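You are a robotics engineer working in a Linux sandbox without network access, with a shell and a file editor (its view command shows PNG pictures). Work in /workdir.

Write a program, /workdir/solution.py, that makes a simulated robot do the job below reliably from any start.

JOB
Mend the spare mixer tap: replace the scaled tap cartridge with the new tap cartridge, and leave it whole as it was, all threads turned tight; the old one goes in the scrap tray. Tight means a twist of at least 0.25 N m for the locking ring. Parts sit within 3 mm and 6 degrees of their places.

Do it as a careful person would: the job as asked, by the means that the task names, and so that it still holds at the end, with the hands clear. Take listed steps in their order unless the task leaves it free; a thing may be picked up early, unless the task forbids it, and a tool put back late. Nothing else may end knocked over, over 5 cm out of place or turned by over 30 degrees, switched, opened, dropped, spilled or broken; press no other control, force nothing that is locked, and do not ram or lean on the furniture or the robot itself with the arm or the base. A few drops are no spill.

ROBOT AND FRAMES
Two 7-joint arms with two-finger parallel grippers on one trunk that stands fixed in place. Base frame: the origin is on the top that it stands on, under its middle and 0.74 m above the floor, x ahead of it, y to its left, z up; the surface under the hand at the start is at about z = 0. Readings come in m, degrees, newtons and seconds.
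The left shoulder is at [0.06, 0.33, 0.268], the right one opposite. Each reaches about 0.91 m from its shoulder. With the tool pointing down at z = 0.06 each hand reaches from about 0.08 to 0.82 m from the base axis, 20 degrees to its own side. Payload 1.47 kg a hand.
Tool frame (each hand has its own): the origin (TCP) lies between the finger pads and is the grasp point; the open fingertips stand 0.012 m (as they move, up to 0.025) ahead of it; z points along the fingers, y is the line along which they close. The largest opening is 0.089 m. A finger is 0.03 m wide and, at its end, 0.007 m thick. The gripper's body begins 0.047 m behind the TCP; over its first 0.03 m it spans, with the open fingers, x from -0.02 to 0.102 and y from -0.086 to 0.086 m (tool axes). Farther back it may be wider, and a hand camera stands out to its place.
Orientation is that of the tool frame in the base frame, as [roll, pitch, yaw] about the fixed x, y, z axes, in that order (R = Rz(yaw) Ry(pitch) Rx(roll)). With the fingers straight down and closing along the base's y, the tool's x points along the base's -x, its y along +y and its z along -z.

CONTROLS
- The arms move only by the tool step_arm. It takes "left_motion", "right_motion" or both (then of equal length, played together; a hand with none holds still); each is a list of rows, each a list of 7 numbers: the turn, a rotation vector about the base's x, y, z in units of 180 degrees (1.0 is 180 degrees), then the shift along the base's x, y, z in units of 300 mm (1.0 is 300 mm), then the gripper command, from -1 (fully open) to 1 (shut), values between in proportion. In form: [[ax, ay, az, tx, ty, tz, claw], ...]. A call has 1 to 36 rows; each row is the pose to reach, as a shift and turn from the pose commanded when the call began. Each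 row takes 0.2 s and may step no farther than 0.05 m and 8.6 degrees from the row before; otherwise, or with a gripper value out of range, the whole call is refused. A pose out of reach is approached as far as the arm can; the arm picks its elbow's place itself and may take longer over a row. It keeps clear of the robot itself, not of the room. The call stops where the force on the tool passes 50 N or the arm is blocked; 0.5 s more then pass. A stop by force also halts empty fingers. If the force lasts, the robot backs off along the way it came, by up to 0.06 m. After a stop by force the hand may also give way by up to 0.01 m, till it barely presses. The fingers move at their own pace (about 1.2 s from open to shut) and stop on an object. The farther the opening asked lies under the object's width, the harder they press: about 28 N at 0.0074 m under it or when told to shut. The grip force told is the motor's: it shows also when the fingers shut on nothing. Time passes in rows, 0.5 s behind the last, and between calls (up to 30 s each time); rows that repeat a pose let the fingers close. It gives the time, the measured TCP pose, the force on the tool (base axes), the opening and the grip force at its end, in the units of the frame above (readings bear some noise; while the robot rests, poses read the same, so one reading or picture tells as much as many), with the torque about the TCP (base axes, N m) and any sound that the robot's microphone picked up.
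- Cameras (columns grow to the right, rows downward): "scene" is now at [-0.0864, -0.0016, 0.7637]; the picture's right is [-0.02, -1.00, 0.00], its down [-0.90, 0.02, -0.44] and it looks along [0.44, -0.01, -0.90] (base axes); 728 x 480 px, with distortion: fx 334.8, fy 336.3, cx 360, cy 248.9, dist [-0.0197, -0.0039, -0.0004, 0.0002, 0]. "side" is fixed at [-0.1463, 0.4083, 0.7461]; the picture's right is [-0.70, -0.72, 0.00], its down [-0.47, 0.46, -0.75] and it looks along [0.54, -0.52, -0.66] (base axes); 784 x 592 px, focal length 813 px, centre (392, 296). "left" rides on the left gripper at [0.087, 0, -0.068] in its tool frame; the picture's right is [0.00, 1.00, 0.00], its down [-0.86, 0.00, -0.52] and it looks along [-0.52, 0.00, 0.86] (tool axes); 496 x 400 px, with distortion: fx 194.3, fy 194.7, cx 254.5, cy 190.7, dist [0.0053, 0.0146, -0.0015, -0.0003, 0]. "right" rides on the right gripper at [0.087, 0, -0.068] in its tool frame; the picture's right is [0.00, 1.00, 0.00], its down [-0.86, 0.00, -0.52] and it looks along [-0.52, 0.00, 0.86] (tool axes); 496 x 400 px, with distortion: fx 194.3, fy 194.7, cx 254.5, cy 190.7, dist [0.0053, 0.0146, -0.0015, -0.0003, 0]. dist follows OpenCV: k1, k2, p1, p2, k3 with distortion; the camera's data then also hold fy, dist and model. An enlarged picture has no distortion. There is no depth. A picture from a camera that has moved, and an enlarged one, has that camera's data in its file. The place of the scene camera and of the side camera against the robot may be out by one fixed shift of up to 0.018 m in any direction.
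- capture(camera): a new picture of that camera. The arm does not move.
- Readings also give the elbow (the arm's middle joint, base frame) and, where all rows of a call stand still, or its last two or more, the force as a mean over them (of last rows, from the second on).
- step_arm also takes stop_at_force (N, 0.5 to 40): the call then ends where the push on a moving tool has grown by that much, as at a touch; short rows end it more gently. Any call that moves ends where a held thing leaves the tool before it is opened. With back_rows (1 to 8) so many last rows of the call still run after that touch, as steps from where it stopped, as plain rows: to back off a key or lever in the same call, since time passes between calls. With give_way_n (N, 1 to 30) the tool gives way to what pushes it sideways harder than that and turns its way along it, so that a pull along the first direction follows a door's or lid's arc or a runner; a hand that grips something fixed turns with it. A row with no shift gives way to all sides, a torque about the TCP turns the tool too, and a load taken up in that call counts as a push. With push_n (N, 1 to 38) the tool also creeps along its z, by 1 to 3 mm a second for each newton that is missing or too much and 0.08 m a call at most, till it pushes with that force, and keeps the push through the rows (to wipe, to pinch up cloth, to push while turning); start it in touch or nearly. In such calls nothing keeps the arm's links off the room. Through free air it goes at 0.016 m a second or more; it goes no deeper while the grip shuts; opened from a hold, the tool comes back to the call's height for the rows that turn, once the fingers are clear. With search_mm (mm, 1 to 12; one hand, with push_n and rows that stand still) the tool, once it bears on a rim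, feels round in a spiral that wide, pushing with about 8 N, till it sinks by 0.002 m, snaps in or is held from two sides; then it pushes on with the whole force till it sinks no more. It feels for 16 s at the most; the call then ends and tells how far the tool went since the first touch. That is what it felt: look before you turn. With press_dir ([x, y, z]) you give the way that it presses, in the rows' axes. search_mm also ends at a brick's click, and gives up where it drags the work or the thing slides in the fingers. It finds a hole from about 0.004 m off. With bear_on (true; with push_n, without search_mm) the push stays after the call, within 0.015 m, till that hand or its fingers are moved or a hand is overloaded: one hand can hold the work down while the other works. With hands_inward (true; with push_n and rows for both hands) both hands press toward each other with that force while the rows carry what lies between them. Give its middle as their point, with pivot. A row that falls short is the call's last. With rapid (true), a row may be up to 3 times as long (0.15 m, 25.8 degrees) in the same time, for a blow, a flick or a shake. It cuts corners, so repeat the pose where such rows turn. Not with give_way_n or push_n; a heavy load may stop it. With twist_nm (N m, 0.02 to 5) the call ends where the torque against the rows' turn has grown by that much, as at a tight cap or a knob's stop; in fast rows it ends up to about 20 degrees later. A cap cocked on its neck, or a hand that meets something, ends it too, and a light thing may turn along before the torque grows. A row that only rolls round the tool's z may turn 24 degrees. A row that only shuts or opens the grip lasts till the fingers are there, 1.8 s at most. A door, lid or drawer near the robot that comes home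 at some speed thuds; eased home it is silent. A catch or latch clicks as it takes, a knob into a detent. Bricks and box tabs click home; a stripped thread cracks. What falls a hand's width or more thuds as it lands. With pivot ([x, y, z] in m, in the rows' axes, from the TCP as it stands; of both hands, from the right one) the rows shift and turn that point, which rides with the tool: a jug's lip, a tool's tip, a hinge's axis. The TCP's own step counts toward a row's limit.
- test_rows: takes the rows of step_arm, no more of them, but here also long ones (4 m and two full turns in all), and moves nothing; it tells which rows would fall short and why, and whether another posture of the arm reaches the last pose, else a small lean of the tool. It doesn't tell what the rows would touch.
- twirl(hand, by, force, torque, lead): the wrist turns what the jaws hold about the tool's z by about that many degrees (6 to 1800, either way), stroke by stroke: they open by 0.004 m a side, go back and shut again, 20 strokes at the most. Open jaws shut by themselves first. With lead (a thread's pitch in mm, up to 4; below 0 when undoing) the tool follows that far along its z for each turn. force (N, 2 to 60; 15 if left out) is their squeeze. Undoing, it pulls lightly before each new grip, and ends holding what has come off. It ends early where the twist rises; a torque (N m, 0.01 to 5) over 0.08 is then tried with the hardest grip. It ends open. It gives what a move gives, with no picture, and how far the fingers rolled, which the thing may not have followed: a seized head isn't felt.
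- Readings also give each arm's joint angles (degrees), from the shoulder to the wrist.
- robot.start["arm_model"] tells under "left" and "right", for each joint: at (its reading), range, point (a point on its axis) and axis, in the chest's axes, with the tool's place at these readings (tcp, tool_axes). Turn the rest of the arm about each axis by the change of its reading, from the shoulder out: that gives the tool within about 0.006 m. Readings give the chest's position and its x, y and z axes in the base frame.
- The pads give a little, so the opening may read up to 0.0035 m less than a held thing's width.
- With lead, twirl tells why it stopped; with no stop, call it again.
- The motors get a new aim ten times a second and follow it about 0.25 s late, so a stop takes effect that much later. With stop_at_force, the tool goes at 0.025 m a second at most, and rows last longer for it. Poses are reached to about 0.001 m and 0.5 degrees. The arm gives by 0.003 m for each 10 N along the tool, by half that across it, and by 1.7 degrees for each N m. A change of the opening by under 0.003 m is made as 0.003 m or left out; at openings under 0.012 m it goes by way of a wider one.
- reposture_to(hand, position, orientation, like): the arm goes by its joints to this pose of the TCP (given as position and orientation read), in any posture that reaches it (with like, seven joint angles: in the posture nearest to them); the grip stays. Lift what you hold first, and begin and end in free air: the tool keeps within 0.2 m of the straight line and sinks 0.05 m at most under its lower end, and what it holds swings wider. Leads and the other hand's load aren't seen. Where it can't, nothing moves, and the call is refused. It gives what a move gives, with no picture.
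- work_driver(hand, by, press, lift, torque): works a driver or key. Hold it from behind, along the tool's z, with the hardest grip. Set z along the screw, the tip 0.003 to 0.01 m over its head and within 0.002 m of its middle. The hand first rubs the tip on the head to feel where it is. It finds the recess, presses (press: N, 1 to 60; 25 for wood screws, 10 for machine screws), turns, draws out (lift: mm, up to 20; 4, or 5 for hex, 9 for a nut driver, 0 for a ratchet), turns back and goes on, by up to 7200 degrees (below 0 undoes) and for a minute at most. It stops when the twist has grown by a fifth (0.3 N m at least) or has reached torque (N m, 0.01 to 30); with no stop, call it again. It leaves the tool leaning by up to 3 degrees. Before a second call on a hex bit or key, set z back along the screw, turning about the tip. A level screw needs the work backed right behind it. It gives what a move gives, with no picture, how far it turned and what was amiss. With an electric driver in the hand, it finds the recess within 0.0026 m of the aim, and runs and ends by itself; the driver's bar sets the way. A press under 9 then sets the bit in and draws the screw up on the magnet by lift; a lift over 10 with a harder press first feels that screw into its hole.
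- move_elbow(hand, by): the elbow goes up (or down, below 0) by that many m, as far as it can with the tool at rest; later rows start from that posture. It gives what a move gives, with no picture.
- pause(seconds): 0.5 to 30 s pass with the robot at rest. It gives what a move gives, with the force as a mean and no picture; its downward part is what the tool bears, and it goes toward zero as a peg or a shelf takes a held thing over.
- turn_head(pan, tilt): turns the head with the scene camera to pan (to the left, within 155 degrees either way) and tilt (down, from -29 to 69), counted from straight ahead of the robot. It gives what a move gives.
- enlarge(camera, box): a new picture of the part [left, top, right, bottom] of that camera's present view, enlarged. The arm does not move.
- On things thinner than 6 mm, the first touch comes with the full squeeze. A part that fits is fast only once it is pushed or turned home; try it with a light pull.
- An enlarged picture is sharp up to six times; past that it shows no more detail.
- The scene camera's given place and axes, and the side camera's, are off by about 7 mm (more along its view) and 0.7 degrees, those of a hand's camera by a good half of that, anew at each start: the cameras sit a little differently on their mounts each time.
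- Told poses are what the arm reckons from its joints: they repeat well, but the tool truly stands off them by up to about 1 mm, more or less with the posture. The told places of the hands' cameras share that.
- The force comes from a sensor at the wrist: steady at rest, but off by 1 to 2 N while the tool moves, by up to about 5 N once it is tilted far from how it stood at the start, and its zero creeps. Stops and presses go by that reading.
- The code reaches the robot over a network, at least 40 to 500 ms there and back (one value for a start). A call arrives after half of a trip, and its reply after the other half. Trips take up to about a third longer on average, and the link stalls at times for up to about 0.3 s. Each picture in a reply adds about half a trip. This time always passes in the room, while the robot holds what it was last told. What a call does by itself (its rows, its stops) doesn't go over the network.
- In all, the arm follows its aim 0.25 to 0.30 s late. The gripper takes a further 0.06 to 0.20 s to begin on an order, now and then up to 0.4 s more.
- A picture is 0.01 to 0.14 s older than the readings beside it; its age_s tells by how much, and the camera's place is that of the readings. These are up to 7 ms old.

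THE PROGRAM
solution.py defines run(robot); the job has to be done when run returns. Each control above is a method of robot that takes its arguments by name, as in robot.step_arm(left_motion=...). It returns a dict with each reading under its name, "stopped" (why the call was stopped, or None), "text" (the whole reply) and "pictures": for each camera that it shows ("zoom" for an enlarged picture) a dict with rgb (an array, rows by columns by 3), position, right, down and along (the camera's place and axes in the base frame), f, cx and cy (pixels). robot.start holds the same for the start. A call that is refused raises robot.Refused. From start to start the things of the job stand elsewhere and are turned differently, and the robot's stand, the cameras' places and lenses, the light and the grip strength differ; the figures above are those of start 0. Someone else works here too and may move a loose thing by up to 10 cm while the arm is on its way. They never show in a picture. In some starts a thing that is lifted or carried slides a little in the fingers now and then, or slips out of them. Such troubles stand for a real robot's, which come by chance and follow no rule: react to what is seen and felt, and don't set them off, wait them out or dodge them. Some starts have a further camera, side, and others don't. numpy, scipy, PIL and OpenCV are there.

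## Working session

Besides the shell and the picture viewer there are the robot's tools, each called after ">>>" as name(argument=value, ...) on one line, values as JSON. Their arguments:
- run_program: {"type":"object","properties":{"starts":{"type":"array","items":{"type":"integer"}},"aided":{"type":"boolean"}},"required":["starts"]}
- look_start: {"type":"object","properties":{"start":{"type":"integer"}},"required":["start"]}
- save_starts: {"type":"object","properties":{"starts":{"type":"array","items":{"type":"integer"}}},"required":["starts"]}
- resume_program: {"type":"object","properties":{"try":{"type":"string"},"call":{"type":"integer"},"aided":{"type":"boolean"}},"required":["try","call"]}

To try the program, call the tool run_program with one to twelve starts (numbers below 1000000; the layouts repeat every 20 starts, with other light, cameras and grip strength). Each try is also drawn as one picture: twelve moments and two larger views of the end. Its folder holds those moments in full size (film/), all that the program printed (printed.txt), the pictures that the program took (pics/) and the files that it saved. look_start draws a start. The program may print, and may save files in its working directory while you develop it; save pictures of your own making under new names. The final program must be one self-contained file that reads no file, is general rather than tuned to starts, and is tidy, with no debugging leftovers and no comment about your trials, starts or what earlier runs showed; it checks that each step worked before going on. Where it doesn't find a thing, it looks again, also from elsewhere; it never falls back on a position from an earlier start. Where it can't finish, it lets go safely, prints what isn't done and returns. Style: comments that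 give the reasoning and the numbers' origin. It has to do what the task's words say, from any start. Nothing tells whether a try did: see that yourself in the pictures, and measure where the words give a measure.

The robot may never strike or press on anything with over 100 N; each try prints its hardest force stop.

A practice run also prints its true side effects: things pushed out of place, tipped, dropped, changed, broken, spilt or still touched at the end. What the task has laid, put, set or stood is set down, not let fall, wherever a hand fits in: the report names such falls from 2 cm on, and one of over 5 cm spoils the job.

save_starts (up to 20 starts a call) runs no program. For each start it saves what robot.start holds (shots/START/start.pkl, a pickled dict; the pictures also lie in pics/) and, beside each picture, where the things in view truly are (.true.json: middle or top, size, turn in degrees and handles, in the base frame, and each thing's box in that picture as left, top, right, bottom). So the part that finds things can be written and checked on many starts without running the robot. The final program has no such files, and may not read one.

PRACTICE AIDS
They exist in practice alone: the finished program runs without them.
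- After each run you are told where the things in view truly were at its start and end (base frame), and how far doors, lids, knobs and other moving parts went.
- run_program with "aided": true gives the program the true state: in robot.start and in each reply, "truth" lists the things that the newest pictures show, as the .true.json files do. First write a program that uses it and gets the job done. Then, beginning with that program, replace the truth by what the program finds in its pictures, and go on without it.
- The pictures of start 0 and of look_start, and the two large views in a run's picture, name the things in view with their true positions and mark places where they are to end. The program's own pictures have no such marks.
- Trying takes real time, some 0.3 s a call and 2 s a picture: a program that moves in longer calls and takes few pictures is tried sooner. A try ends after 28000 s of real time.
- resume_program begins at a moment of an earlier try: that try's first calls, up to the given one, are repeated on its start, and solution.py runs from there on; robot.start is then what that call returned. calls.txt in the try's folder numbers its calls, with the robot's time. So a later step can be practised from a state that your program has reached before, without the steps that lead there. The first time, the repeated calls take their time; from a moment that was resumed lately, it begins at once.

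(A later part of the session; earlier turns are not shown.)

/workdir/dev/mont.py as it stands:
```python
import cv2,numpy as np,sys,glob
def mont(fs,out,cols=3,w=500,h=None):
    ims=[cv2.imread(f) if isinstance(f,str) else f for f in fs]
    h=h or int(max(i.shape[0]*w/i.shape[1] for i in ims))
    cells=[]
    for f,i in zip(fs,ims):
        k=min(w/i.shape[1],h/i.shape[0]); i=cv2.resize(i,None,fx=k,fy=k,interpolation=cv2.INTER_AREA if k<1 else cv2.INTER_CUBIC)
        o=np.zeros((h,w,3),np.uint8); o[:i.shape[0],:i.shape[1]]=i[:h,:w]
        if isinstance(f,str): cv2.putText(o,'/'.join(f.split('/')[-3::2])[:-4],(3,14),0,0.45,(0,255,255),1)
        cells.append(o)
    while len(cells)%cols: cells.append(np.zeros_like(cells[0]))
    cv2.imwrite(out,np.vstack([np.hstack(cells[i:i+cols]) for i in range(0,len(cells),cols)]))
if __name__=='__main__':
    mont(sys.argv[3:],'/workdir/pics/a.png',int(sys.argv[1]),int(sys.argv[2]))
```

View /workdir/runs/021_start0/film.png

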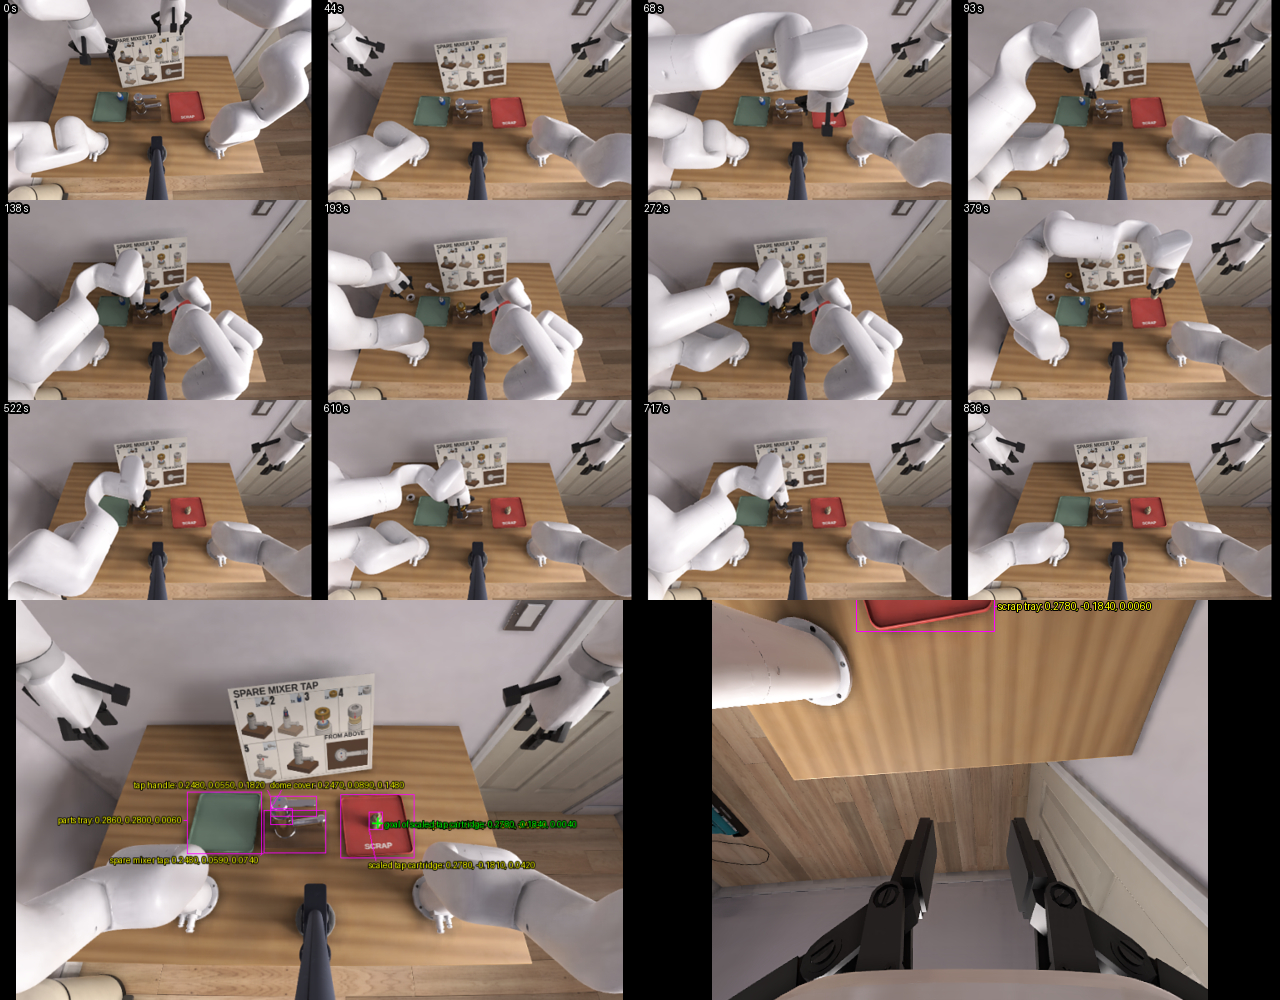

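```bash
cd /workdir; grep -v '^ *\. ' runs/021_start0/log.txt | cut -c1-170 | head -330
```

```text
0 survey()
  0 seek([Shape],[25],None,[Shape],0.35)
    0 let_tap_go()
    ~ v0006 search <(439.0,11.0,0.0|-81.1,0.0) s=0.58> 2nd 0.50 2.3s
    ~ v0007 refine <(438.6,9.5,0.0|-81.0,0.0) s=0.71>
    -> (438.6,9.5,0.0|-81.0,0.0)
  7 seek([Shape],[12],None,[Shape],0.35)
    7 let_tap_go()
    ~ v0008 search <(275.1,271.5,0.0|-1.3,0.0) s=0.64> 2nd 0.29 0.8s
    ~ v0009 refine <(275.3,270.2,0.0|-1.8,0.0) s=0.75>
    -> (275.3,270.2,0.0|-1.8,0.0)
  9 seek([Shape],[12],None,[Shape],0.35)
    9 let_tap_go()
    ~ v0010 search <(264.7,-169.2,0.0|2.5,0.0) s=0.87> 2nd 0.20 0.8s
    ~ v0011 refine <(265.7,-169.8,0.0|3.0,0.0) s=1.00>
    -> (265.7,-169.8,0.0|3.0,0.0)
  11 find_tap()
    11 seek([Shape],[36],None,[tap],0.25)
      11 let_tap_go()
      ~ v0012 search <(127.9,-76.1,0.0|-91.5,0.0) s=0.31> 2nd 0.25 48.1s
      ~ v0013 refine <(115.7,-77.5,0.0|-83.6,0.0) s=0.38>
      -> (115.7,-77.5,0.0|-83.6,0.0)
    ->  (115.7,-77.5,0.0|-83.6,0.0)
  13 find_loose(new cartridge,None)
    13 seek([Shape],[[3]],None,[new cartridge],0.35)
      13 let_tap_go()
      ~ v0014 search <(326.7,218.7,4.0|0.0,0.0) s=0.41> 2nd 0.10 0.7s
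      ~ v0015 refine <(325.6,218.5,4.0|0.0,0.0) s=0.53>
      -> (325.6,218.5,4.0|0.0,0.0)
  15 map_bench()
    15 let_tap_go()
    ->  2231
16 calibrate()
  ~ v0021 search <(131.9,-80.5,153.1|-92.1,0.0) s=0.07> 2nd 0.07 0.3s
  !! Mishap: the tap is not where it was | at (116.1,-77.4,330.5|148.0,0.2) gap 0.0888
21 regroup(None)
  23 find_tap()
    23 seek([Shape],[9],[0.116, -0.077, 0.0],[tap],0.25)
      ~ v0028 search <(242.9,87.6,0.0|-89.0,0.0) s=0.24> 2nd 0.08 3.0s
      ~ v0029 refine <(243.0,87.7,0.0|-89.5,0.0) s=0.40>
      -> (243.0,87.7,0.0|-89.5,0.0)
    ->  (243.0,87.7,0.0|-89.5,0.0)
29 calibrate()
  ~ v0034 search <(243.9,86.2,164.4|-90.3,0.0) s=0.61> 2nd 0.14 0.2s
  ~ v0039 search <(243.8,85.7,164.8|-91.7,0.0) s=0.60> 2nd 0.11 0.3s
  ~ v0043 search <(247.8,84.5,164.8|-89.6,0.0) s=0.68> 2nd 0.08 0.3s
  ~ v0046 search <(249.3,88.2,164.4|-87.7,0.0) s=0.77> 2nd 0.11 0.3s
  ~ v0050 search <(245.9,90.2,164.8|-88.9,0.0) s=0.77> 2nd 0.14 0.3s
  51 calibrate([5])
    -> [(246.5,87.3,0.0|-89.5,0.0),0.0003076] [2.442, 2.742, 0.207]
  ~ v0035 search <None s=0.00> 2nd 0.00 0.0s
  ~ v0047 search <None s=0.00> 2nd 0.00 0.0s
  ~ v0051 search <(454.6,20.5,0.0|-81.2,0.0) s=0.00> 2nd 0.00 0.1s
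  ~ v0035 search <(283.7,278.9,0.0|-1.3,0.0) s=0.73> 2nd 0.47 0.1s
  ~ v0047 search <(283.8,279.5,0.0|-1.5,0.0) s=0.75> 2nd 0.50 0.1s
  ~ v0051 search <(284.8,246.0,0.0|-0.3,0.0) s=0.00> 2nd 0.00 0.1s
  ~ v0035 search <(283.5,-182.6,0.0|4.1,0.0) s=0.71> 2nd 0.64 0.1s
  ~ v0047 search <(280.0,-182.1,0.0|3.9,0.0) s=0.51> 2nd 0.49 0.1s
  ~ v0051 search <(279.7,-183.4,0.0|3.6,0.0) s=0.62> 2nd 0.48 0.1s
  ~ v0035 search <(339.9,223.8,4.0|0.0,0.0) s=0.44> 2nd 0.00 0.1s
  ~ v0047 search <(337.0,224.1,4.0|0.0,0.0) s=0.53> 2nd 0.00 0.1s
  ~ v0051 search <(335.6,220.9,4.0|0.0,0.0) s=0.48> 2nd 0.14 0.1s
51 take_off(tap handle)
  51 hold_tap()
    56 measure_spout()
      ~ v0057 refine <(248.5,86.5,0.0|-88.5,0.0) s=0.56>
      ->  (246.5,87.3,0.0|-88.5,0.0)
  60 grip_on_tap(tap handle)
    60 choose([6],0.0615,Room)
      -> (246.5,87.3,192.0|91.5,0.0)
    63 measure_on_tap(tap handle)
      63 measure_tap()
        ~ v0064 search <(246.6,87.5,0.0|-88.5,0.0) s=0.72> 2nd 0.35 0.4s
        -> View (246.6,87.5,0.0|-88.5,0.0)
      ~ v0064 search <(246.6,87.5,166.3|-89.1,0.0) s=0.72> 2nd 0.00 0.6s
      -> <(246.6,87.5,166.3|-89.1,0.0) s=0.72>
    -> 0
  70 pull(tap handle)
    # 78 step_arm ['heard: pop']
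  81 set_down([823],[823])
    81 measure_in_hand()
      ~ v0082 search <(246.1,88.2,224.1|-88.9,0.3) s=0.54> 2nd 0.00 0.3s
      -> (245.9,87.9,224.0|-89.1,0.0)
    82 choose([9876],0.0615,Room)
      -> (459.6,330.6,26.0|60.1,0.0)
    # 86 step_arm ["stopped in row 12 (left hand): the force on the tool changed by as much as was asked; the commanded pose now lies on the row's line, as far along as t
    86 measure_in_hand()
      ~ v0087 search <(459.8,330.1,0.1|-119.9,0.4) s=0.59> 2nd 0.00 0.2s
      -> (460.2,329.7,-0.4|-120.1,0.1)
    87 let_go(tap handle)
    89 measure_loose(tap handle,(460.0,330.0,0.0|-120.0,0.0))
      ~ v0090 search <(460.4,330.1,0.0|-120.0,0.0) s=0.67> 2nd 0.12 0.3s
      -> (460.4,330.1,0.0|-120.0,0.0)
90 take_off(dome cover)
  90 hold_tap()
  90 grip_on_tap(dome cover)
    90 choose([24],0.0728,Room)
      -> (246.6,87.5,159.5|60.0,0.0)
    94 measure_on_tap(dome cover)
      94 measure_tap()
        ~ v0095 search <(246.7,87.5,0.0|-88.5,0.0) s=0.51> 2nd 0.09 0.4s
        -> View (246.7,87.5,0.0|-88.5,0.0)
      ~ v0095 search <(246.7,87.5,134.7|-88.5,0.0) s=0.71> 2nd 0.12 0.1s
      -> <(246.7,87.5,134.7|-88.5,0.0) s=0.71>
    -> 0
  98 pull(dome cover)
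    # 106 step_arm ['heard: pop']
  107 set_down([556],[556])
    107 measure_in_hand()
      ~ v0108 search <(247.2,87.2,224.8|-88.4,0.4) s=0.68> 2nd 0.00 0.2s
      -> (247.4,87.2,224.5|-88.4,0.0)
    108 choose([6672],0.0728,Room)
      -> (369.7,430.1,25.6|58.6,0.1)
    # 112 step_arm ["stopped in row 12 (left hand): the force on the tool changed by as much as was asked; the commanded pose now lies on the row's line, as far along as 
    112 measure_in_hand()
      ~ v0113 search <(370.8,430.5,0.4|-90.1,0.3) s=0.76> 2nd 0.00 0.2s
      -> (370.9,430.5,-0.5|-90.1,0.2)
    113 let_go(dome cover)
    115 measure_loose(dome cover,(370.0,430.0,0.0|-90.0,0.0))
      ~ v0116 search <(370.9,430.3,0.0|-90.0,0.0) s=0.73> 2nd 0.00 0.2s
      -> (370.9,430.3,0.0|-90.0,0.0)
116 take_off(locking ring)
  116 hold_tap()
  116 grip_on_tap(locking ring,-120)
    116 choose([[(246.7,87.5,161.5|-172.4,0.0),0.06455]],0.0656,Room)
      -> (246.7,87.5,161.5|-172.4,0.0)
    121 measure_on_tap(locking ring)
      121 measure_tap()
        ~ v0122 search <(246.9,87.2,0.0|-88.5,0.0) s=0.52> 2nd 0.00 0.3s
        -> View (246.9,87.2,0.0|-88.5,0.0)
      ~ v0122 search <(246.9,87.2,136.9|-88.5,0.0) s=0.56> 2nd 0.28 0.1s
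      -> <(246.9,87.2,136.9|-88.5,0.0) s=0.56>
    -> -0
  128 unscrew(-0)
  168 set_down([402],[402])
    168 measure_in_hand()
      ~ v0169 search <(248.6,89.2,226.1|151.4,0.2) s=0.53> 2nd 0.00 0.2s
      -> (248.3,89.3,226.1|151.4,0.2)
    169 choose([4824],0.0656,Room)
      -> (557.9,349.8,25.1|6.3,0.3)
    # 173 step_arm ["stopped in row 13 (left hand): the force on the tool changed by as much as was asked; the commanded pose now lies on the row's line, as far along as 
    173 measure_in_hand()
      ~ v0174 search <(560.5,351.3,0.1|89.7,0.7) s=0.64> 2nd 0.00 0.2s
      -> (560.6,350.9,0.4|89.7,0.2)
    174 let_go(locking ring)
    176 measure_loose(locking ring,(560.0,350.0,0.0|90.0,0.0))
      ~ v0177 search <(560.4,351.2,0.0|90.0,0.0) s=0.68> 2nd 0.08 0.2s
      -> (560.4,351.2,0.0|90.0,0.0)
177 scrap(scaled cartridge)
  177 hold_tap()
  177 grip_on_tap(scaled cartridge)
    177 choose([24],0.042,Room)
      -> (246.9,87.2,177.0|0.0,0.0)
    181 measure_on_tap(scaled cartridge)
      181 measure_tap()
        ~ v0182 search <(247.2,87.3,0.0|-88.5,0.0) s=0.48> 2nd 0.16 0.2s
        -> View (247.2,87.3,0.0|-88.5,0.0)
      ~ v0182 search <(247.2,87.3,112.8|-88.5,0.0) s=0.46> 2nd 0.00 0.2s
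      -> <(247.2,87.3,112.8|-88.5,0.0) s=0.46>
    -> 0
  191 pull(scaled cartridge)
  207 let_tap_go()
  220 measure_tray(Shape)
    ~ v0221 search <(278.6,-181.4,0.0|3.6,0.0) s=0.77> 2nd 0.00 0.1s
    ->  (278.6,-181.4,0.0|3.6,0.0)
  221 set_down([169],[169])
    221 measure_in_hand()
      ~ v0222 search <(282.4,-181.4,183.7|-65.3,0.7) s=0.52> 2nd 0.00 0.2s
      -> (282.6,-181.4,184.0|-65.3,0.5)
    222 choose([2028],0.042,Room)
      -> (278.4,-181.8,69.6|-61.4,0.1)
    # 226 step_arm ["stopped in row 13 (left hand): the force on the tool changed by as much as was asked; the commanded pose now lies on the row's line, as far along as 
    226 measure_in_hand()
      ~ v0227 search <(279.0,-181.7,3.4|-149.8,0.4) s=0.51> 2nd 0.00 0.2s
      -> (279.2,-182.8,3.8|-149.8,0.0)
    227 let_go(scaled cartridge)
    229 measure_loose(scaled cartridge,(278.6,-181.4,4.0|-150.0,0.0))
      ~ v0230 search <(279.1,-180.8,4.0|-150.0,0.0) s=0.59> 2nd 0.09 0.2s
      -> (279.1,-180.8,4.0|-150.0,0.0)
  233 measure_tray(Shape)
    ~ v0234 search <(280.2,-181.2,0.0|3.9,0.0) s=0.82> 2nd 0.57 0.1s
    ->  (280.2,-181.2,0.0|3.9,0.0)
234 put_on(new cartridge)
  234 pick_up(new cartridge)
    234 choose([24],0.042,Room)
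      -> (337.0,224.1,69.0|-15.0,0.0)
    237 measure_loose(new cartridge,(337.0,224.1,4.0|0.0,0.0))
      ~ v0238 search <(340.4,223.8,4.0|0.0,0.0) s=0.70> 2nd 0.10 0.2s
      -> (340.4,223.8,4.0|0.0,0.0)
  247 let_tap_go()
  247 bring(new cartridge)
    249 measure_tap()
      ~ v0250 search <(247.5,86.7,0.0|-88.5,0.0) s=0.44> 2nd 0.00 0.2s
      -> View (247.5,86.7,0.0|-88.5,0.0)
    251 measure_in_hand()
      ~ v0252 search <(247.9,87.5,184.1|-37.3,0.6) s=0.66> 2nd 0.00 0.2s
      -> (247.1,86.8,184.1|-37.3,0.6)
  257 push(new cartridge,36)
  288 let_go(new cartridge)
  297 check_seated(new cartridge)
    298 measure_on_tap(new cartridge)
      298 measure_tap()
        ~ v0299 search <(246.9,87.4,0.0|-88.5,0.0) s=0.51> 2nd 0.07 0.2s
        -> View (246.9,87.4,0.0|-88.5,0.0)
      ~ v0299 search <(246.9,87.4,112.9|-88.5,0.0) s=0.59> 2nd 0.00 0.2s
      -> <(246.9,87.4,112.9|-88.5,0.0) s=0.59>
299 put_on(locking ring)
  299 pick_up(locking ring)
    299 choose([24],0.0656,Room)
      -> (560.4,351.2,24.5|0.0,0.0)
    302 measure_loose(locking ring,(560.4,351.2,0.0|90.0,0.0))
      ~ v0303 search <(560.4,351.1,0.0|90.0,0.0) s=0.67> 2nd 0.09 0.2s
      -> (560.4,351.1,0.0|90.0,0.0)
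  312 let_tap_go()
  312 bring(locking ring)
    315 measure_tap()
      ~ v0316 search <(246.7,88.2,0.0|-88.5,0.0) s=0.53> 2nd 0.11 0.3s
      -> View (246.7,88.2,0.0|-88.5,0.0)
    317 measure_in_hand()
      ~ v0318 search <(247.4,87.8,226.2|157.7,0.1) s=0.50> 2nd 0.00 0.2s
      -> (247.0,88.0,225.6|157.7,0.4)
  323 start_thread()
    323 push(locking ring,5)
    333 measure_in_hand()
      ~ v0334 search <(246.6,87.8,143.5|157.7,0.1) s=0.47> 2nd 0.34 0.2s
      -> (246.5,87.9,143.0|157.7,0.3)
  335 screw(0.006)
    # 367 step_arm ['stopped in row 30 (left hand): the torque grew by the amount asked; the commanded pose is now the measured one']
    367 tighten()
      -> True
  371 let_go(locking ring)
  374 check_seated(locking ring)
    375 measure_on_tap(locking ring)
      375 measure_tap()
        ~ v0376 search <(247.3,89.4,0.0|-88.5,0.0) s=0.55> 2nd 0.16 0.3s
        -> View (247.3,89.4,0.0|-88.5,0.0)
      ~ v0376 search <(247.3,89.4,137.4|-88.5,0.0) s=0.50> 2nd 0.28 0.1s
      -> <(247.3,89.4,137.4|-88.5,0.0) s=0.50>
376 put_on(dome cover)
  376 pick_up(dome cover)
    376 choose([24],0.0728,Room)
      -> (370.9,430.3,25.5|60.0,0.0)
    380 measure_loose(dome cover,(370.9,430.3,0.0|-90.0,0.0))
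      ~ v0381 search <(371.0,430.5,0.0|-90.0,0.0) s=0.73> 2nd 0.13 0.2s
      -> (371.0,430.5,0.0|-90.0,0.0)
  390 let_tap_go()
  390 bring(dome cover)
    392 measure_tap()
      ~ v0393 search <(247.0,89.5,0.0|-88.5,0.0) s=0.52> 2nd 0.00 0.4s
      -> View (247.0,89.5,0.0|-88.5,0.0)
    394 measure_in_hand()
      ~ v0395 search <(247.7,90.9,224.2|157.9,0.4) s=0.72> 2nd 0.00 0.2s
      -> (246.9,89.7,224.1|157.9,0.4)
  400 push(dome cover,14)
  417 let_go(dome cover)
  421 press(dome cover)
    # 426 step_arm ["stopped in row 11 (left hand): the force on the tool changed by as much as was asked; the commanded pose now lies on the row's line, as far along as 
    # 433 step_arm ['heard: snap']
  439 check_seated(dome cover)
    440 measure_on_tap(dome cover)
      440 measure_tap()
        ~ v0441 search <(247.2,89.6,0.0|-88.5,0.0) s=0.51> 2nd 0.11 0.4s
        -> View (247.2,89.6,0.0|-88.5,0.0)
      ~ v0441 search <(247.2,89.6,133.2|-88.5,0.0) s=0.69> 2nd 0.12 0.1s
      -> <(247.2,89.6,133.2|-88.5,0.0) s=0.69>
441 put_on(tap handle)
  441 pick_up(tap handle)
    441 choose([6],0.0615,Room)
      -> (460.4,330.1,26.0|-120.0,0.0)
    444 measure_loose(tap handle,(460.4,330.1,0.0|-120.0,0.0))
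      ~ v0445 search <(460.1,329.8,0.0|-120.0,0.0) s=0.82> 2nd 0.09 0.3s
      -> (460.1,329.8,0.0|-120.0,0.0)
  451 let_tap_go()
  451 bring(tap handle)
    453 measure_tap()
      ~ v0454 search <(247.6,89.8,0.0|-88.5,0.0) s=0.58> 2nd 0.14 0.5s
      -> View (247.6,89.8,0.0|-88.5,0.0)
    454 measure_spout()
      ~ v0455 refine <(247.6,89.4,0.0|-87.6,0.0) s=0.57>
      ->  (247.6,89.8,0.0|-87.6,0.0)
    456 measure_in_hand()
      ~ v0457 search <(248.6,90.6,223.7|-87.8,0.9) s=0.83> 2nd 0.00 0.3s
      -> (248.3,89.9,223.8|-87.5,0.3)
  462 push(tap handle,20)
  480 let_go(tap handle)
  487 press(tap handle)
    # 492 step_arm ["stopped in row 11 (left hand): the force on the tool changed by as much as was asked; the commanded pose now lies on the row's line, as far along as 
    # 503 step_arm ['heard: snap']
  511 check_seated(tap handle)
    512 measure_on_tap(tap handle)
      512 measure_tap()
        ~ v0513 search <(247.7,88.9,0.0|-87.6,0.0) s=0.56> 2nd 0.28 0.4s
        -> View (247.7,88.9,0.0|-87.6,0.0)
      ~ v0513 search <(247.7,88.9,166.2|-87.9,0.0) s=0.77> 2nd 0.00 0.5s
      -> <(247.7,88.9,166.2|-87.9,0.0) s=0.77>
    513 measure_spout()
      ~ v0514 refine <(247.7,89.0,0.0|-87.8,0.0) s=0.65>
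      ->  (247.7,88.9,0.0|-87.8,0.0)
514 wind_up()
  514 let_tap_go()
END calls 516 cpu 86.815436396
```

```bash
cd /workdir && python3 dev/mont.py 2 728 runs/021_start0/v0012.jpg runs/021_start0/v0013.jpg runs/021_start1/v0012.jpg runs/021_start1/v0013.jpg; grep -v '^ *\. ' runs/021_start1/log.txt | cut -c1-150 | head -75; grep -n '!!' runs/021_start1/log.txt
```

```text
0 survey()
  0 seek([Shape],[25],None,[Shape],0.35)
    0 let_tap_go()
    ~ v0006 search <(488.4,118.9,0.0|-89.8,0.0) s=0.53> 2nd 0.38 2.3s
    ~ v0007 refine <(488.7,117.3,0.0|-89.3,0.0) s=0.66>
    -> (488.7,117.3,0.0|-89.3,0.0)
  7 seek([Shape],[12],None,[Shape],0.35)
    7 let_tap_go()
    ~ v0008 search <(339.8,354.1,0.0|82.0,0.0) s=0.67> 2nd 0.00 0.7s
    ~ v0009 refine <(338.5,350.6,0.0|81.5,0.0) s=0.67>
    -> (338.5,350.6,0.0|81.5,0.0)
  9 seek([Shape],[12],None,[Shape],0.35)
    9 let_tap_go()
    ~ v0010 search <(616.5,-368.2,0.0|0.2,0.0) s=0.17> 2nd 0.00 0.8s
    ~ v0011 refine <(616.4,-369.3,0.0|1.2,0.0) s=0.20>
    11 let_tap_go()
    ~ v0013 search <(620.4,-369.8,0.0|1.1,0.0) s=0.17> 2nd 0.00 0.8s
    ~ v0014 refine <(621.1,-371.1,0.0|0.9,0.0) s=0.20>
    ~ v0017 search <(353.0,355.9,0.0|-9.0,0.0) s=0.18> 2nd 0.13 0.4s
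    ~ v0018 refine <(349.7,353.3,0.0|-8.9,0.0) s=0.20>
    ~ v0019 refine <(349.8,353.4,0.0|81.1,0.0) s=0.20>
    ~ v0020 refine <(317.0,575.5,0.0|89.9,0.0) s=0.15>
    ~ v0024 search <(398.8,547.6,0.0|80.9,0.0) s=0.22> 2nd 0.18 0.3s
    ~ v0025 refine <(399.9,547.3,0.0|81.0,0.0) s=0.25>
    ~ v0026 refine <(348.6,352.8,0.0|-8.9,0.0) s=0.19>
    ~ v0027 refine <(348.5,352.8,0.0|81.1,0.0) s=0.19>
    ~ v0032 search <(333.9,-158.5,0.0|0.4,0.0) s=1.01> 2nd 0.22 0.4s
    ~ v0033 refine <(334.1,-158.4,0.0|0.3,0.0) s=1.02>
    -> (334.1,-158.4,0.0|0.3,0.0)
  33 find_tap()
    33 seek([Shape],[36],None,[tap],0.25)
      33 let_tap_go()
      ~ v0037 search <(292.6,134.0,0.0|-110.0,0.0) s=0.39> 2nd 0.22 49.0s
      ~ v0038 refine <(291.9,133.4,0.0|-108.8,0.0) s=0.94>
      -> (291.9,133.4,0.0|-108.8,0.0)
    ->  (291.9,133.4,0.0|-108.8,0.0)
  38 find_loose(new cartridge,None)
    38 seek([Shape],[[3]],None,[new cartridge],0.35)
      38 let_tap_go()
      ~ v0041 search <(384.9,294.8,4.0|0.0,0.0) s=0.45> 2nd 0.30 0.7s
      ~ v0042 refine <(384.1,294.2,4.0|0.0,0.0) s=0.64>
      -> (384.1,294.2,4.0|0.0,0.0)
  42 map_bench()
    42 let_tap_go()
    ->  2312
45 calibrate()
  ~ v0048 search <(304.9,128.9,158.5|-111.3,0.0) s=0.71> 2nd 0.12 0.2s
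  ~ v0053 search <(305.5,129.5,158.8|-111.8,0.0) s=0.69> 2nd 0.08 0.3s
  ~ v0058 search <(301.3,132.6,158.6|-109.4,0.0) s=0.75> 2nd 0.23 0.3s
  ~ v0061 search <(298.0,128.5,158.9|-109.1,0.0) s=0.75> 2nd 0.34 0.3s
  ~ v0066 search <(301.2,125.3,159.0|-110.9,0.0) s=0.77> 2nd 0.14 0.3s
  67 calibrate([5])
    -> [(301.5,128.7,0.0|-110.0,0.0),0.0002499] [-1.129, -0.592, -7.92]
  ~ v0049 search <(500.8,116.6,0.0|-89.6,0.0) s=0.88> 2nd 0.53 0.1s
  ~ v0062 search <None s=0.00> 2nd 0.00 0.0s
  ~ v0067 search <(500.4,119.4,0.0|-89.5,0.0) s=0.78> 2nd 0.69 0.1s
  ~ v0049 search <(349.0,353.0,0.0|81.5,0.0) s=0.80> 2nd 0.00 0.1s
  ~ v0062 search <(353.3,356.7,0.0|81.2,0.0) s=0.77> 2nd 0.67 0.1s
  ~ v0067 search <None s=0.00> 2nd 0.00 0.0s
  ~ v0049 search <(339.6,-156.8,0.0|0.5,0.0) s=0.75> 2nd 0.71 0.1s
  ~ v0062 search <(342.1,-156.8,0.0|0.6,0.0) s=0.67> 2nd 0.63 0.1s
  ~ v0067 search <(338.2,-157.5,0.0|0.4,0.0) s=0.83> 2nd 0.61 0.1s
  ~ v0049 search <(396.6,292.8,4.0|0.0,0.0) s=0.52> 2nd 0.00 0.1s
  ~ v0062 search <(398.9,296.1,4.0|0.0,0.0) s=0.61> 2nd 0.00 0.1s
  ~ v0067 search <(395.8,295.1,4.0|0.0,0.0) s=0.60> 2nd 0.12 0.1s
67 take_off(tap handle)
  67 hold_tap()
    73 measure_spout()
      ~ v0074 refine <(302.6,127.3,0.0|-110.9,0.0) s=0.56>
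      ->  (301.5,128.7,0.0|-110.9,0.0)
  80 grip_on_tap(tap handle)
    80 choose([6],0.0615,Room)
      -> (301.5,128.7,192.0|69.1,0.0)
    83 measure_on_tap(tap handle)
      83 measure_tap()
225:    !! Mishap: the dome cover did not come down on a level top | at (529.9,398.8,30.8|80.3,0.2) gap 0.054[ WARN:0@0.012] global loadsave.cpp:275 findDecoder imread_('runs/021_start1/v0012.jpg'): can't open/read file: check file path/integrity
Traceback (most recent call last):
  File "/workdir/dev/mont.py", line 14, in <module>
    mont(sys.argv[3:],'/workdir/pics/a.png',int(sys.argv[1]),int(sys.argv[2]))
    ~~~~^^^^^^^^^^^^^^^^^^^^^^^^^^^^^^^^^^^^^^^^^^^^^^^^^^^^^^^^^^^^^^^^^^^^^^
  File "/workdir/dev/mont.py", line 4, in mont
    h=h or int(max(i.shape[0]*w/i.shape[1] for i in ims))
               ~~~^^^^^^^^^^^^^^^^^^^^^^^^^^^^^^^^^^^^^^
  File "/workdir/dev/mont.py", line 4, in <genexpr>
    h=h or int(max(i.shape[0]*w/i.shape[1] for i in ims))
                   ^^^^^^^
AttributeError: 'NoneType' object has no attribute 'shape'
```

View /workdir/pics/a.png

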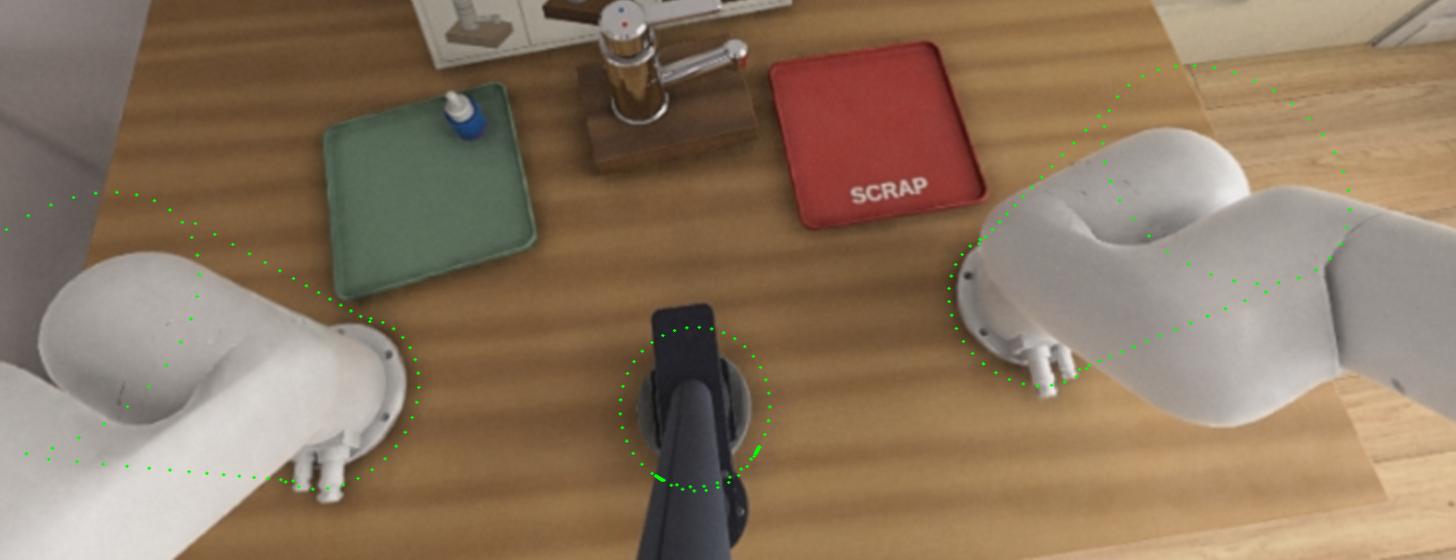

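```bash
cd /workdir && python3 dev/mont.py 2 728 runs/021_start0/v0012.jpg runs/021_start0/v0013.jpg runs/021_start1/v0010.jpg runs/021_start1/v0038.jpg; sed -n 205,260p runs/021_start1/log.txt | cut -c1-170
```

```text
      ~ v0136 search <(301.1,129.4,223.9|-110.9,0.3) s=0.85> 2nd 0.00 0.2s
      -> (300.8,128.8,223.1|-110.9,0.0)
    136 choose([10560],0.0728,Room)
      . 137 l (301.2,128.2,290.1|59.6,0.2) F=[-0.1, 0.0, -0.6] T=-0.01 g=0.054 t=233.8
      . 138 l (216.1,-6.1,290.3|-49.6,0.1) F=[0.5, -0.2, -0.7] T=0.00 g=0.054 t=237.4
      . 139 l (201.4,-26.8,286.3|-73.3,0.8) F=[7.7, 20.8, -2.9] T=0.23 g=0.054 t=239.0
      # 139 step_arm ['left hand out of reach, approached as far as the arm can: row 4 (row 4: the arm would meet the other arm; short by 0.01 m and 7.0 degrees)', 'the r
      # 140 test_rows ['left hand would fall short: row 1 (row 1: the arm would meet the other arm; short by 0.292 m and 86.0 degrees; no clear posture reaches the last p
      . 141 l (201.2,-26.8,286.2|-73.3,0.8) F=[7.0, 21.5, -2.6] T=0.22 g=0.054 t=240.5
      # 141 step_arm ['left hand out of reach, approached as far as the arm can: row 1 (row 1: the arm would meet the other arm; short by 0.009 m and 8.0 degrees)', 'the 
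      # 142 test_rows ['left hand would fall short: row 1 (row 1: the arm would meet the other arm; short by 0.292 m and 116.0 degrees; no clear posture reaches the last 
      . 143 l (526.0,391.2,253.8|79.5,1.3) F=[0.1, 0.0, -0.4] T=-0.01 g=0.054 t=245.9
      # 143 step_arm ['the right forearm leant on something, up to 20 N']
      -> (530.2,399.6,26.1|80.5,0.1)
    . 145 l (529.7,399.0,46.1|80.4,0.2) F=[-0.2, 0.0, -0.2] T=0.00 g=0.054 t=249.2
    . 146 l (529.9,398.8,30.8|80.3,0.2) F=[0.2, 0.1, 0.2] T=0.00 g=0.054 t=251.8
    # 146 step_arm ["stopped in row 10 (left hand): the force on the tool changed by as much as was asked; the commanded pose now lies on the row's line, as far along as 
    146 measure_in_hand()
      ~ v0147 search <(528.8,399.0,4.8|-90.0,9.1) s=0.88> 2nd 0.00 0.2s
      -> (530.0,398.8,4.8|-90.0,9.1)
    !! Mishap: the dome cover did not come down on a level top | at (529.9,398.8,30.8|80.3,0.2) gap 0.054
147 regroup(dome cover)
  . 148 l (529.8,399.0,30.8|80.4,0.1) F=[-0.1, 0.1, 0.3] T=0.00 g=0.054 t=255.1
  . 149 l (529.7,400.0,34.8|80.4,0.2) F=[-0.1, 0.0, -0.1] T=0.00 g=0.054 t=256.1
  . 150 l (529.9,399.3,250.0|80.3,0.1) F=[0.1, -0.2, -0.2] T=-0.01 g=0.054 t=259.9
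  150 find_tap()
    150 seek([Shape],[9],[0.301, 0.129, 0.0],[tap],0.25)
      . 151 l (415.3,264.7,275.3|-29.5,0.2) F=[0.2, 0.2, -0.1] T=-0.01 g=0.054 t=263.8
      . 152 l (301.1,128.4,300.0|-139.9,0.1) F=[0.1, 0.4, -0.1] T=-0.01 g=0.054 t=267.4
      . 153 l (301.1,128.4,300.0|-139.8,0.1) F=[0.0, 0.4, -0.1] T=-0.01 g=0.054 t=268.5
      ~ v0154 search <(300.3,127.8,0.0|-109.9,0.0) s=0.50> 2nd 0.19 1.7s
      ~ v0155 refine <(300.5,128.3,0.0|-110.3,0.0) s=0.59>
      -> (300.5,128.3,0.0|-110.3,0.0)
    ->  (300.5,128.3,0.0|-110.3,0.0)
155 take_off(dome cover)
  155 set_down([773],[773])
    155 measure_in_hand()
      ~ v0156 search <(300.1,127.2,273.5|49.8,9.1) s=0.75> 2nd 0.00 0.2s
      -> (299.9,127.4,273.5|49.8,9.1)
    156 choose([9276],0.0728,Room)
      . 157 l (221.3,5.3,294.7|-149.0,4.1) F=[0.1, 0.2, -0.2] T=0.00 g=0.054 t=274.9
      # 157 step_arm ['left hand out of reach, approached as far as the arm can: row 5 (row 5: the arm would meet the other arm; short by 0.013 m and 1.0 degrees)']
      # 158 test_rows ['left hand would fall short: row 1 (row 1: the arm would meet the other arm; short by 0.32 m and 12.0 degrees; no clear posture reaches the last po
      . 159 l (221.2,5.3,295.5|-149.0,4.1) F=[-0.1, 0.1, -0.1] T=-0.01 g=0.054 t=276.4
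      # 159 step_arm ['left hand out of reach, approached as far as the arm can: row 1 (row 1: the arm would meet the other arm; short by 0.03 m and 7.0 degrees)']
      # 160 test_rows ['left hand would fall short: row 1 (row 1: the arm would meet the other arm; short by 0.32 m and 41.0 degrees; another posture of the arm reaches t
      . 161 l (221.2,5.3,295.5|-149.0,4.1) F=[0.0, 0.2, -0.1] T=-0.01 g=0.054 t=278.0
      # 161 step_arm ['left hand out of reach, approached as far as the arm can: row 1 (row 1: the arm would meet the other arm; short by 0.021 m and 8.0 degrees)']
      # 162 test_rows ['left hand would fall short: row 1 (row 1: the arm would meet the other arm; short by 0.324 m and 71.0 degrees; no clear posture reaches the last p
      . 163 l (301.6,259.0,272.4|-49.3,9.1) F=[0.0, -0.1, -0.2] T=-0.01 g=0.054 t=281.9
      . 164 l (382.2,512.1,250.3|50.3,9.2) F=[0.0, 0.1, 0.0] T=-0.01 g=0.054 t=285.3
      -> (381.7,512.1,26.4|50.5,9.1)
    . 166 l (380.8,510.9,45.8|50.7,9.2) F=[0.0, 0.3, 0.1] T=0.00 g=0.054 t=288.6
    . 167 l (381.4,511.5,26.6|50.7,9.2) F=[0.1, 0.0, 0.5] T=0.00 g=0.054 t=291.7
    # 167 step_arm ["stopped in row 12 (left hand): the force on the tool changed by as much as was asked; the commanded pose now lies on the row's line, as far along as 
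    167 measure_in_hand()
```

View /workdir/pics/a.png

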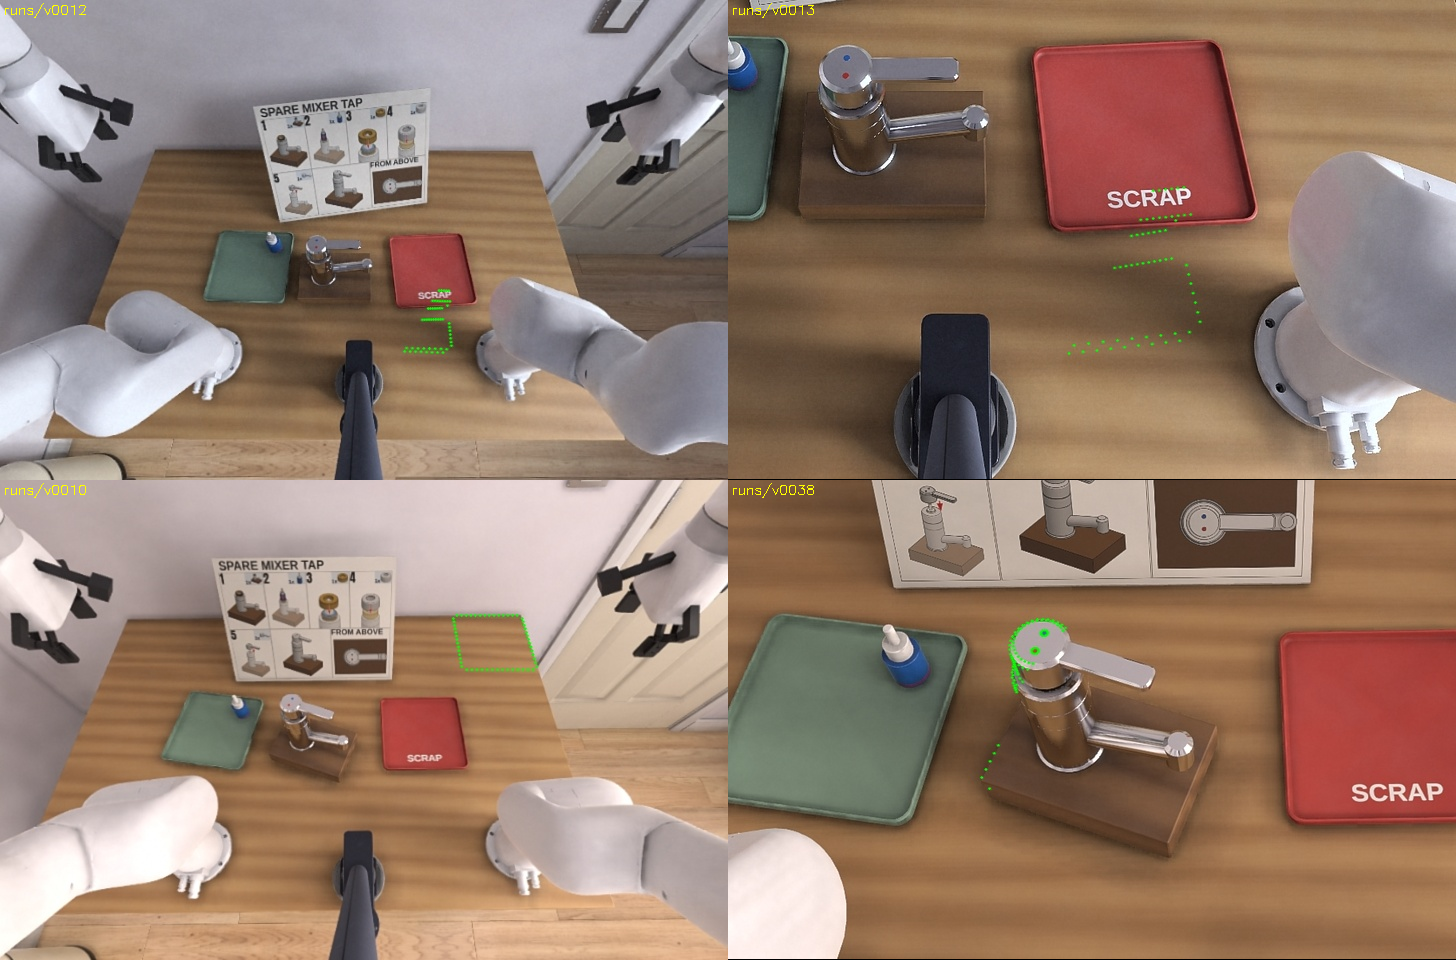

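```bash
cd /workdir && grep -v '^ *\. ' runs/021_start1/log.txt | grep -v 'the force on the tool changed' | cut -c1-150 | sed -n '135,400p' | grep -E '#|!!|take_off|put_on|scrap|choose|-> \(.*\|' | head -120; grep -n '#' runs/021_start0/log.txt | cut -c1-160
```

```text
      -> (299.9,127.4,273.5|49.8,9.1)
    156 choose([9276],0.0728,Room)
      # 157 step_arm ['left hand out of reach, approached as far as the arm can: row 5 (row 5: the arm would meet the other arm; short by 0.013 m and 
      # 158 test_rows ['left hand would fall short: row 1 (row 1: the arm would meet the other arm; short by 0.32 m and 12.0 degrees; no clear posture
      # 159 step_arm ['left hand out of reach, approached as far as the arm can: row 1 (row 1: the arm would meet the other arm; short by 0.03 m and 7
      # 160 test_rows ['left hand would fall short: row 1 (row 1: the arm would meet the other arm; short by 0.32 m and 41.0 degrees; another posture 
      # 161 step_arm ['left hand out of reach, approached as far as the arm can: row 1 (row 1: the arm would meet the other arm; short by 0.021 m and 
      # 162 test_rows ['left hand would fall short: row 1 (row 1: the arm would meet the other arm; short by 0.324 m and 71.0 degrees; no clear postur
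      -> (381.7,512.1,26.4|50.5,9.1)
      -> (378.8,508.3,0.4|-119.8,0.3)
      -> (377.9,507.9,0.0|-120.0,0.0)
171 take_off(locking ring)
    171 choose([[(300.5,128.3,161.5|-160.0,0.0),0.07471]],0.0656,Room)
      -> (300.5,128.3,161.5|-160.0,0.0)
      -> (300.9,129.4,226.2|129.5,0.2)
    218 choose([6792],0.0656,Room)
      # 220 step_arm ['left hand out of reach, approached as far as the arm can: row 14 (row 14: the arm would meet the other arm; short by 0.004 m an
      # 221 step_arm ['left hand out of reach, approached as far as the arm can: row 1 (row 1: the arm would meet the other arm; short by 0.011 m and 
      # 222 test_rows ['left hand would fall short: row 1 (row 1: the arm would meet the other arm; short by 0.313 m and 113.0 degrees; no clear postu
      # 223 step_arm ['left hand out of reach, approached as far as the arm can: row 1 (row 1: the arm would meet the other arm; short by 0.009 m and 
      # 224 test_rows ['left hand would fall short: row 1 (row 1: the arm would meet the other arm; short by 0.309 m and 142.0 degrees; no clear postu
      # 225 step_arm ['left hand out of reach, approached as far as the arm can: row 1 (row 1: the arm would meet the other arm; short by 0.007 m and 
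      # 226 step_arm ['left hand out of reach, approached as far as the arm can: row 1 (row 1: the arm would meet the other arm; short by 0.007 m and 
      # 227 test_rows ['left hand would fall short: row 1 (row 1: the arm would meet the other arm; short by 0.309 m and 172.0 degrees; no clear postu
      -> (450.2,170.4,24.8|-169.4,0.2)
      -> (449.7,170.1,0.2|-119.9,0.1)
      -> (448.8,169.8,0.0|-120.0,0.0)
235 scrap(scaled cartridge)
    235 choose([24],0.042,Room)
      -> (300.8,129.0,177.0|-165.0,0.0)
      -> (335.9,-158.2,185.1|84.8,0.5)
    276 choose([2028],0.042,Room)
      -> (337.7,-160.0,68.7|-54.9,0.5)
      -> (336.6,-159.4,3.8|-0.0,0.0)
      -> (335.9,-160.0,4.0|0.0,0.0)
289 put_on(new cartridge)
    289 choose([24],0.042,Room)
      -> (398.9,296.1,69.0|0.0,0.0)
      -> (398.6,292.8,4.0|0.0,0.0)
      -> (300.7,126.1,184.8|-39.9,0.3)
350 put_on(locking ring)
    350 choose([24],0.0656,Room)
      -> (448.8,169.8,24.5|-165.0,0.0)
      -> (448.8,169.5,0.0|-120.0,0.0)
      -> (300.0,124.4,226.4|124.4,0.3)
      -> (301.0,126.8,143.4|124.4,0.1)
    # 415 step_arm ['stopped in row 30 (left hand): the torque grew by the amount asked; the commanded pose is now the measured one']
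432 put_on(dome cover)
    432 choose([24],0.0728,Room)
      -> (377.9,507.9,25.5|60.0,0.0)
      -> (377.9,508.1,0.0|-120.0,0.0)
      -> (301.7,124.6,225.2|139.8,0.4)
    # 488 step_arm ['heard: snap']
495 put_on(tap handle)
    495 choose([6],0.0615,Room)
      -> (359.3,389.6,30.0|-104.8,0.0)
      -> (359.5,389.4,4.0|-119.3,0.0)
      -> (300.7,126.5,223.4|-109.8,0.1)
    # 556 step_arm ['heard: snap']
130:    # 78 step_arm ['heard: pop']
143:    # 86 step_arm ["stopped in row 12 (left hand): the force on the tool changed by as much as was asked; the commanded pose now lies on the row's line, as 
180:    # 106 step_arm ['heard: pop']
191:    # 112 step_arm ["stopped in row 12 (left hand): the force on the tool changed by as much as was asked; the commanded pose now lies on the row's line, as
273:    # 173 step_arm ["stopped in row 13 (left hand): the force on the tool changed by as much as was asked; the commanded pose now lies on the row's line, as
350:    # 226 step_arm ["stopped in row 13 (left hand): the force on the tool changed by as much as was asked; the commanded pose now lies on the row's line, as
534:    # 367 step_arm ['stopped in row 30 (left hand): the torque grew by the amount asked; the commanded pose is now the measured one']
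617:    # 426 step_arm ["stopped in row 11 (left hand): the force on the tool changed by as much as was asked; the commanded pose now lies on the row's line, as
625:    # 433 step_arm ['heard: snap']
707:    # 492 step_arm ["stopped in row 11 (left hand): the force on the tool changed by as much as was asked; the commanded pose now lies on the row's line, as
719:    # 503 step_arm ['heard: snap']
```

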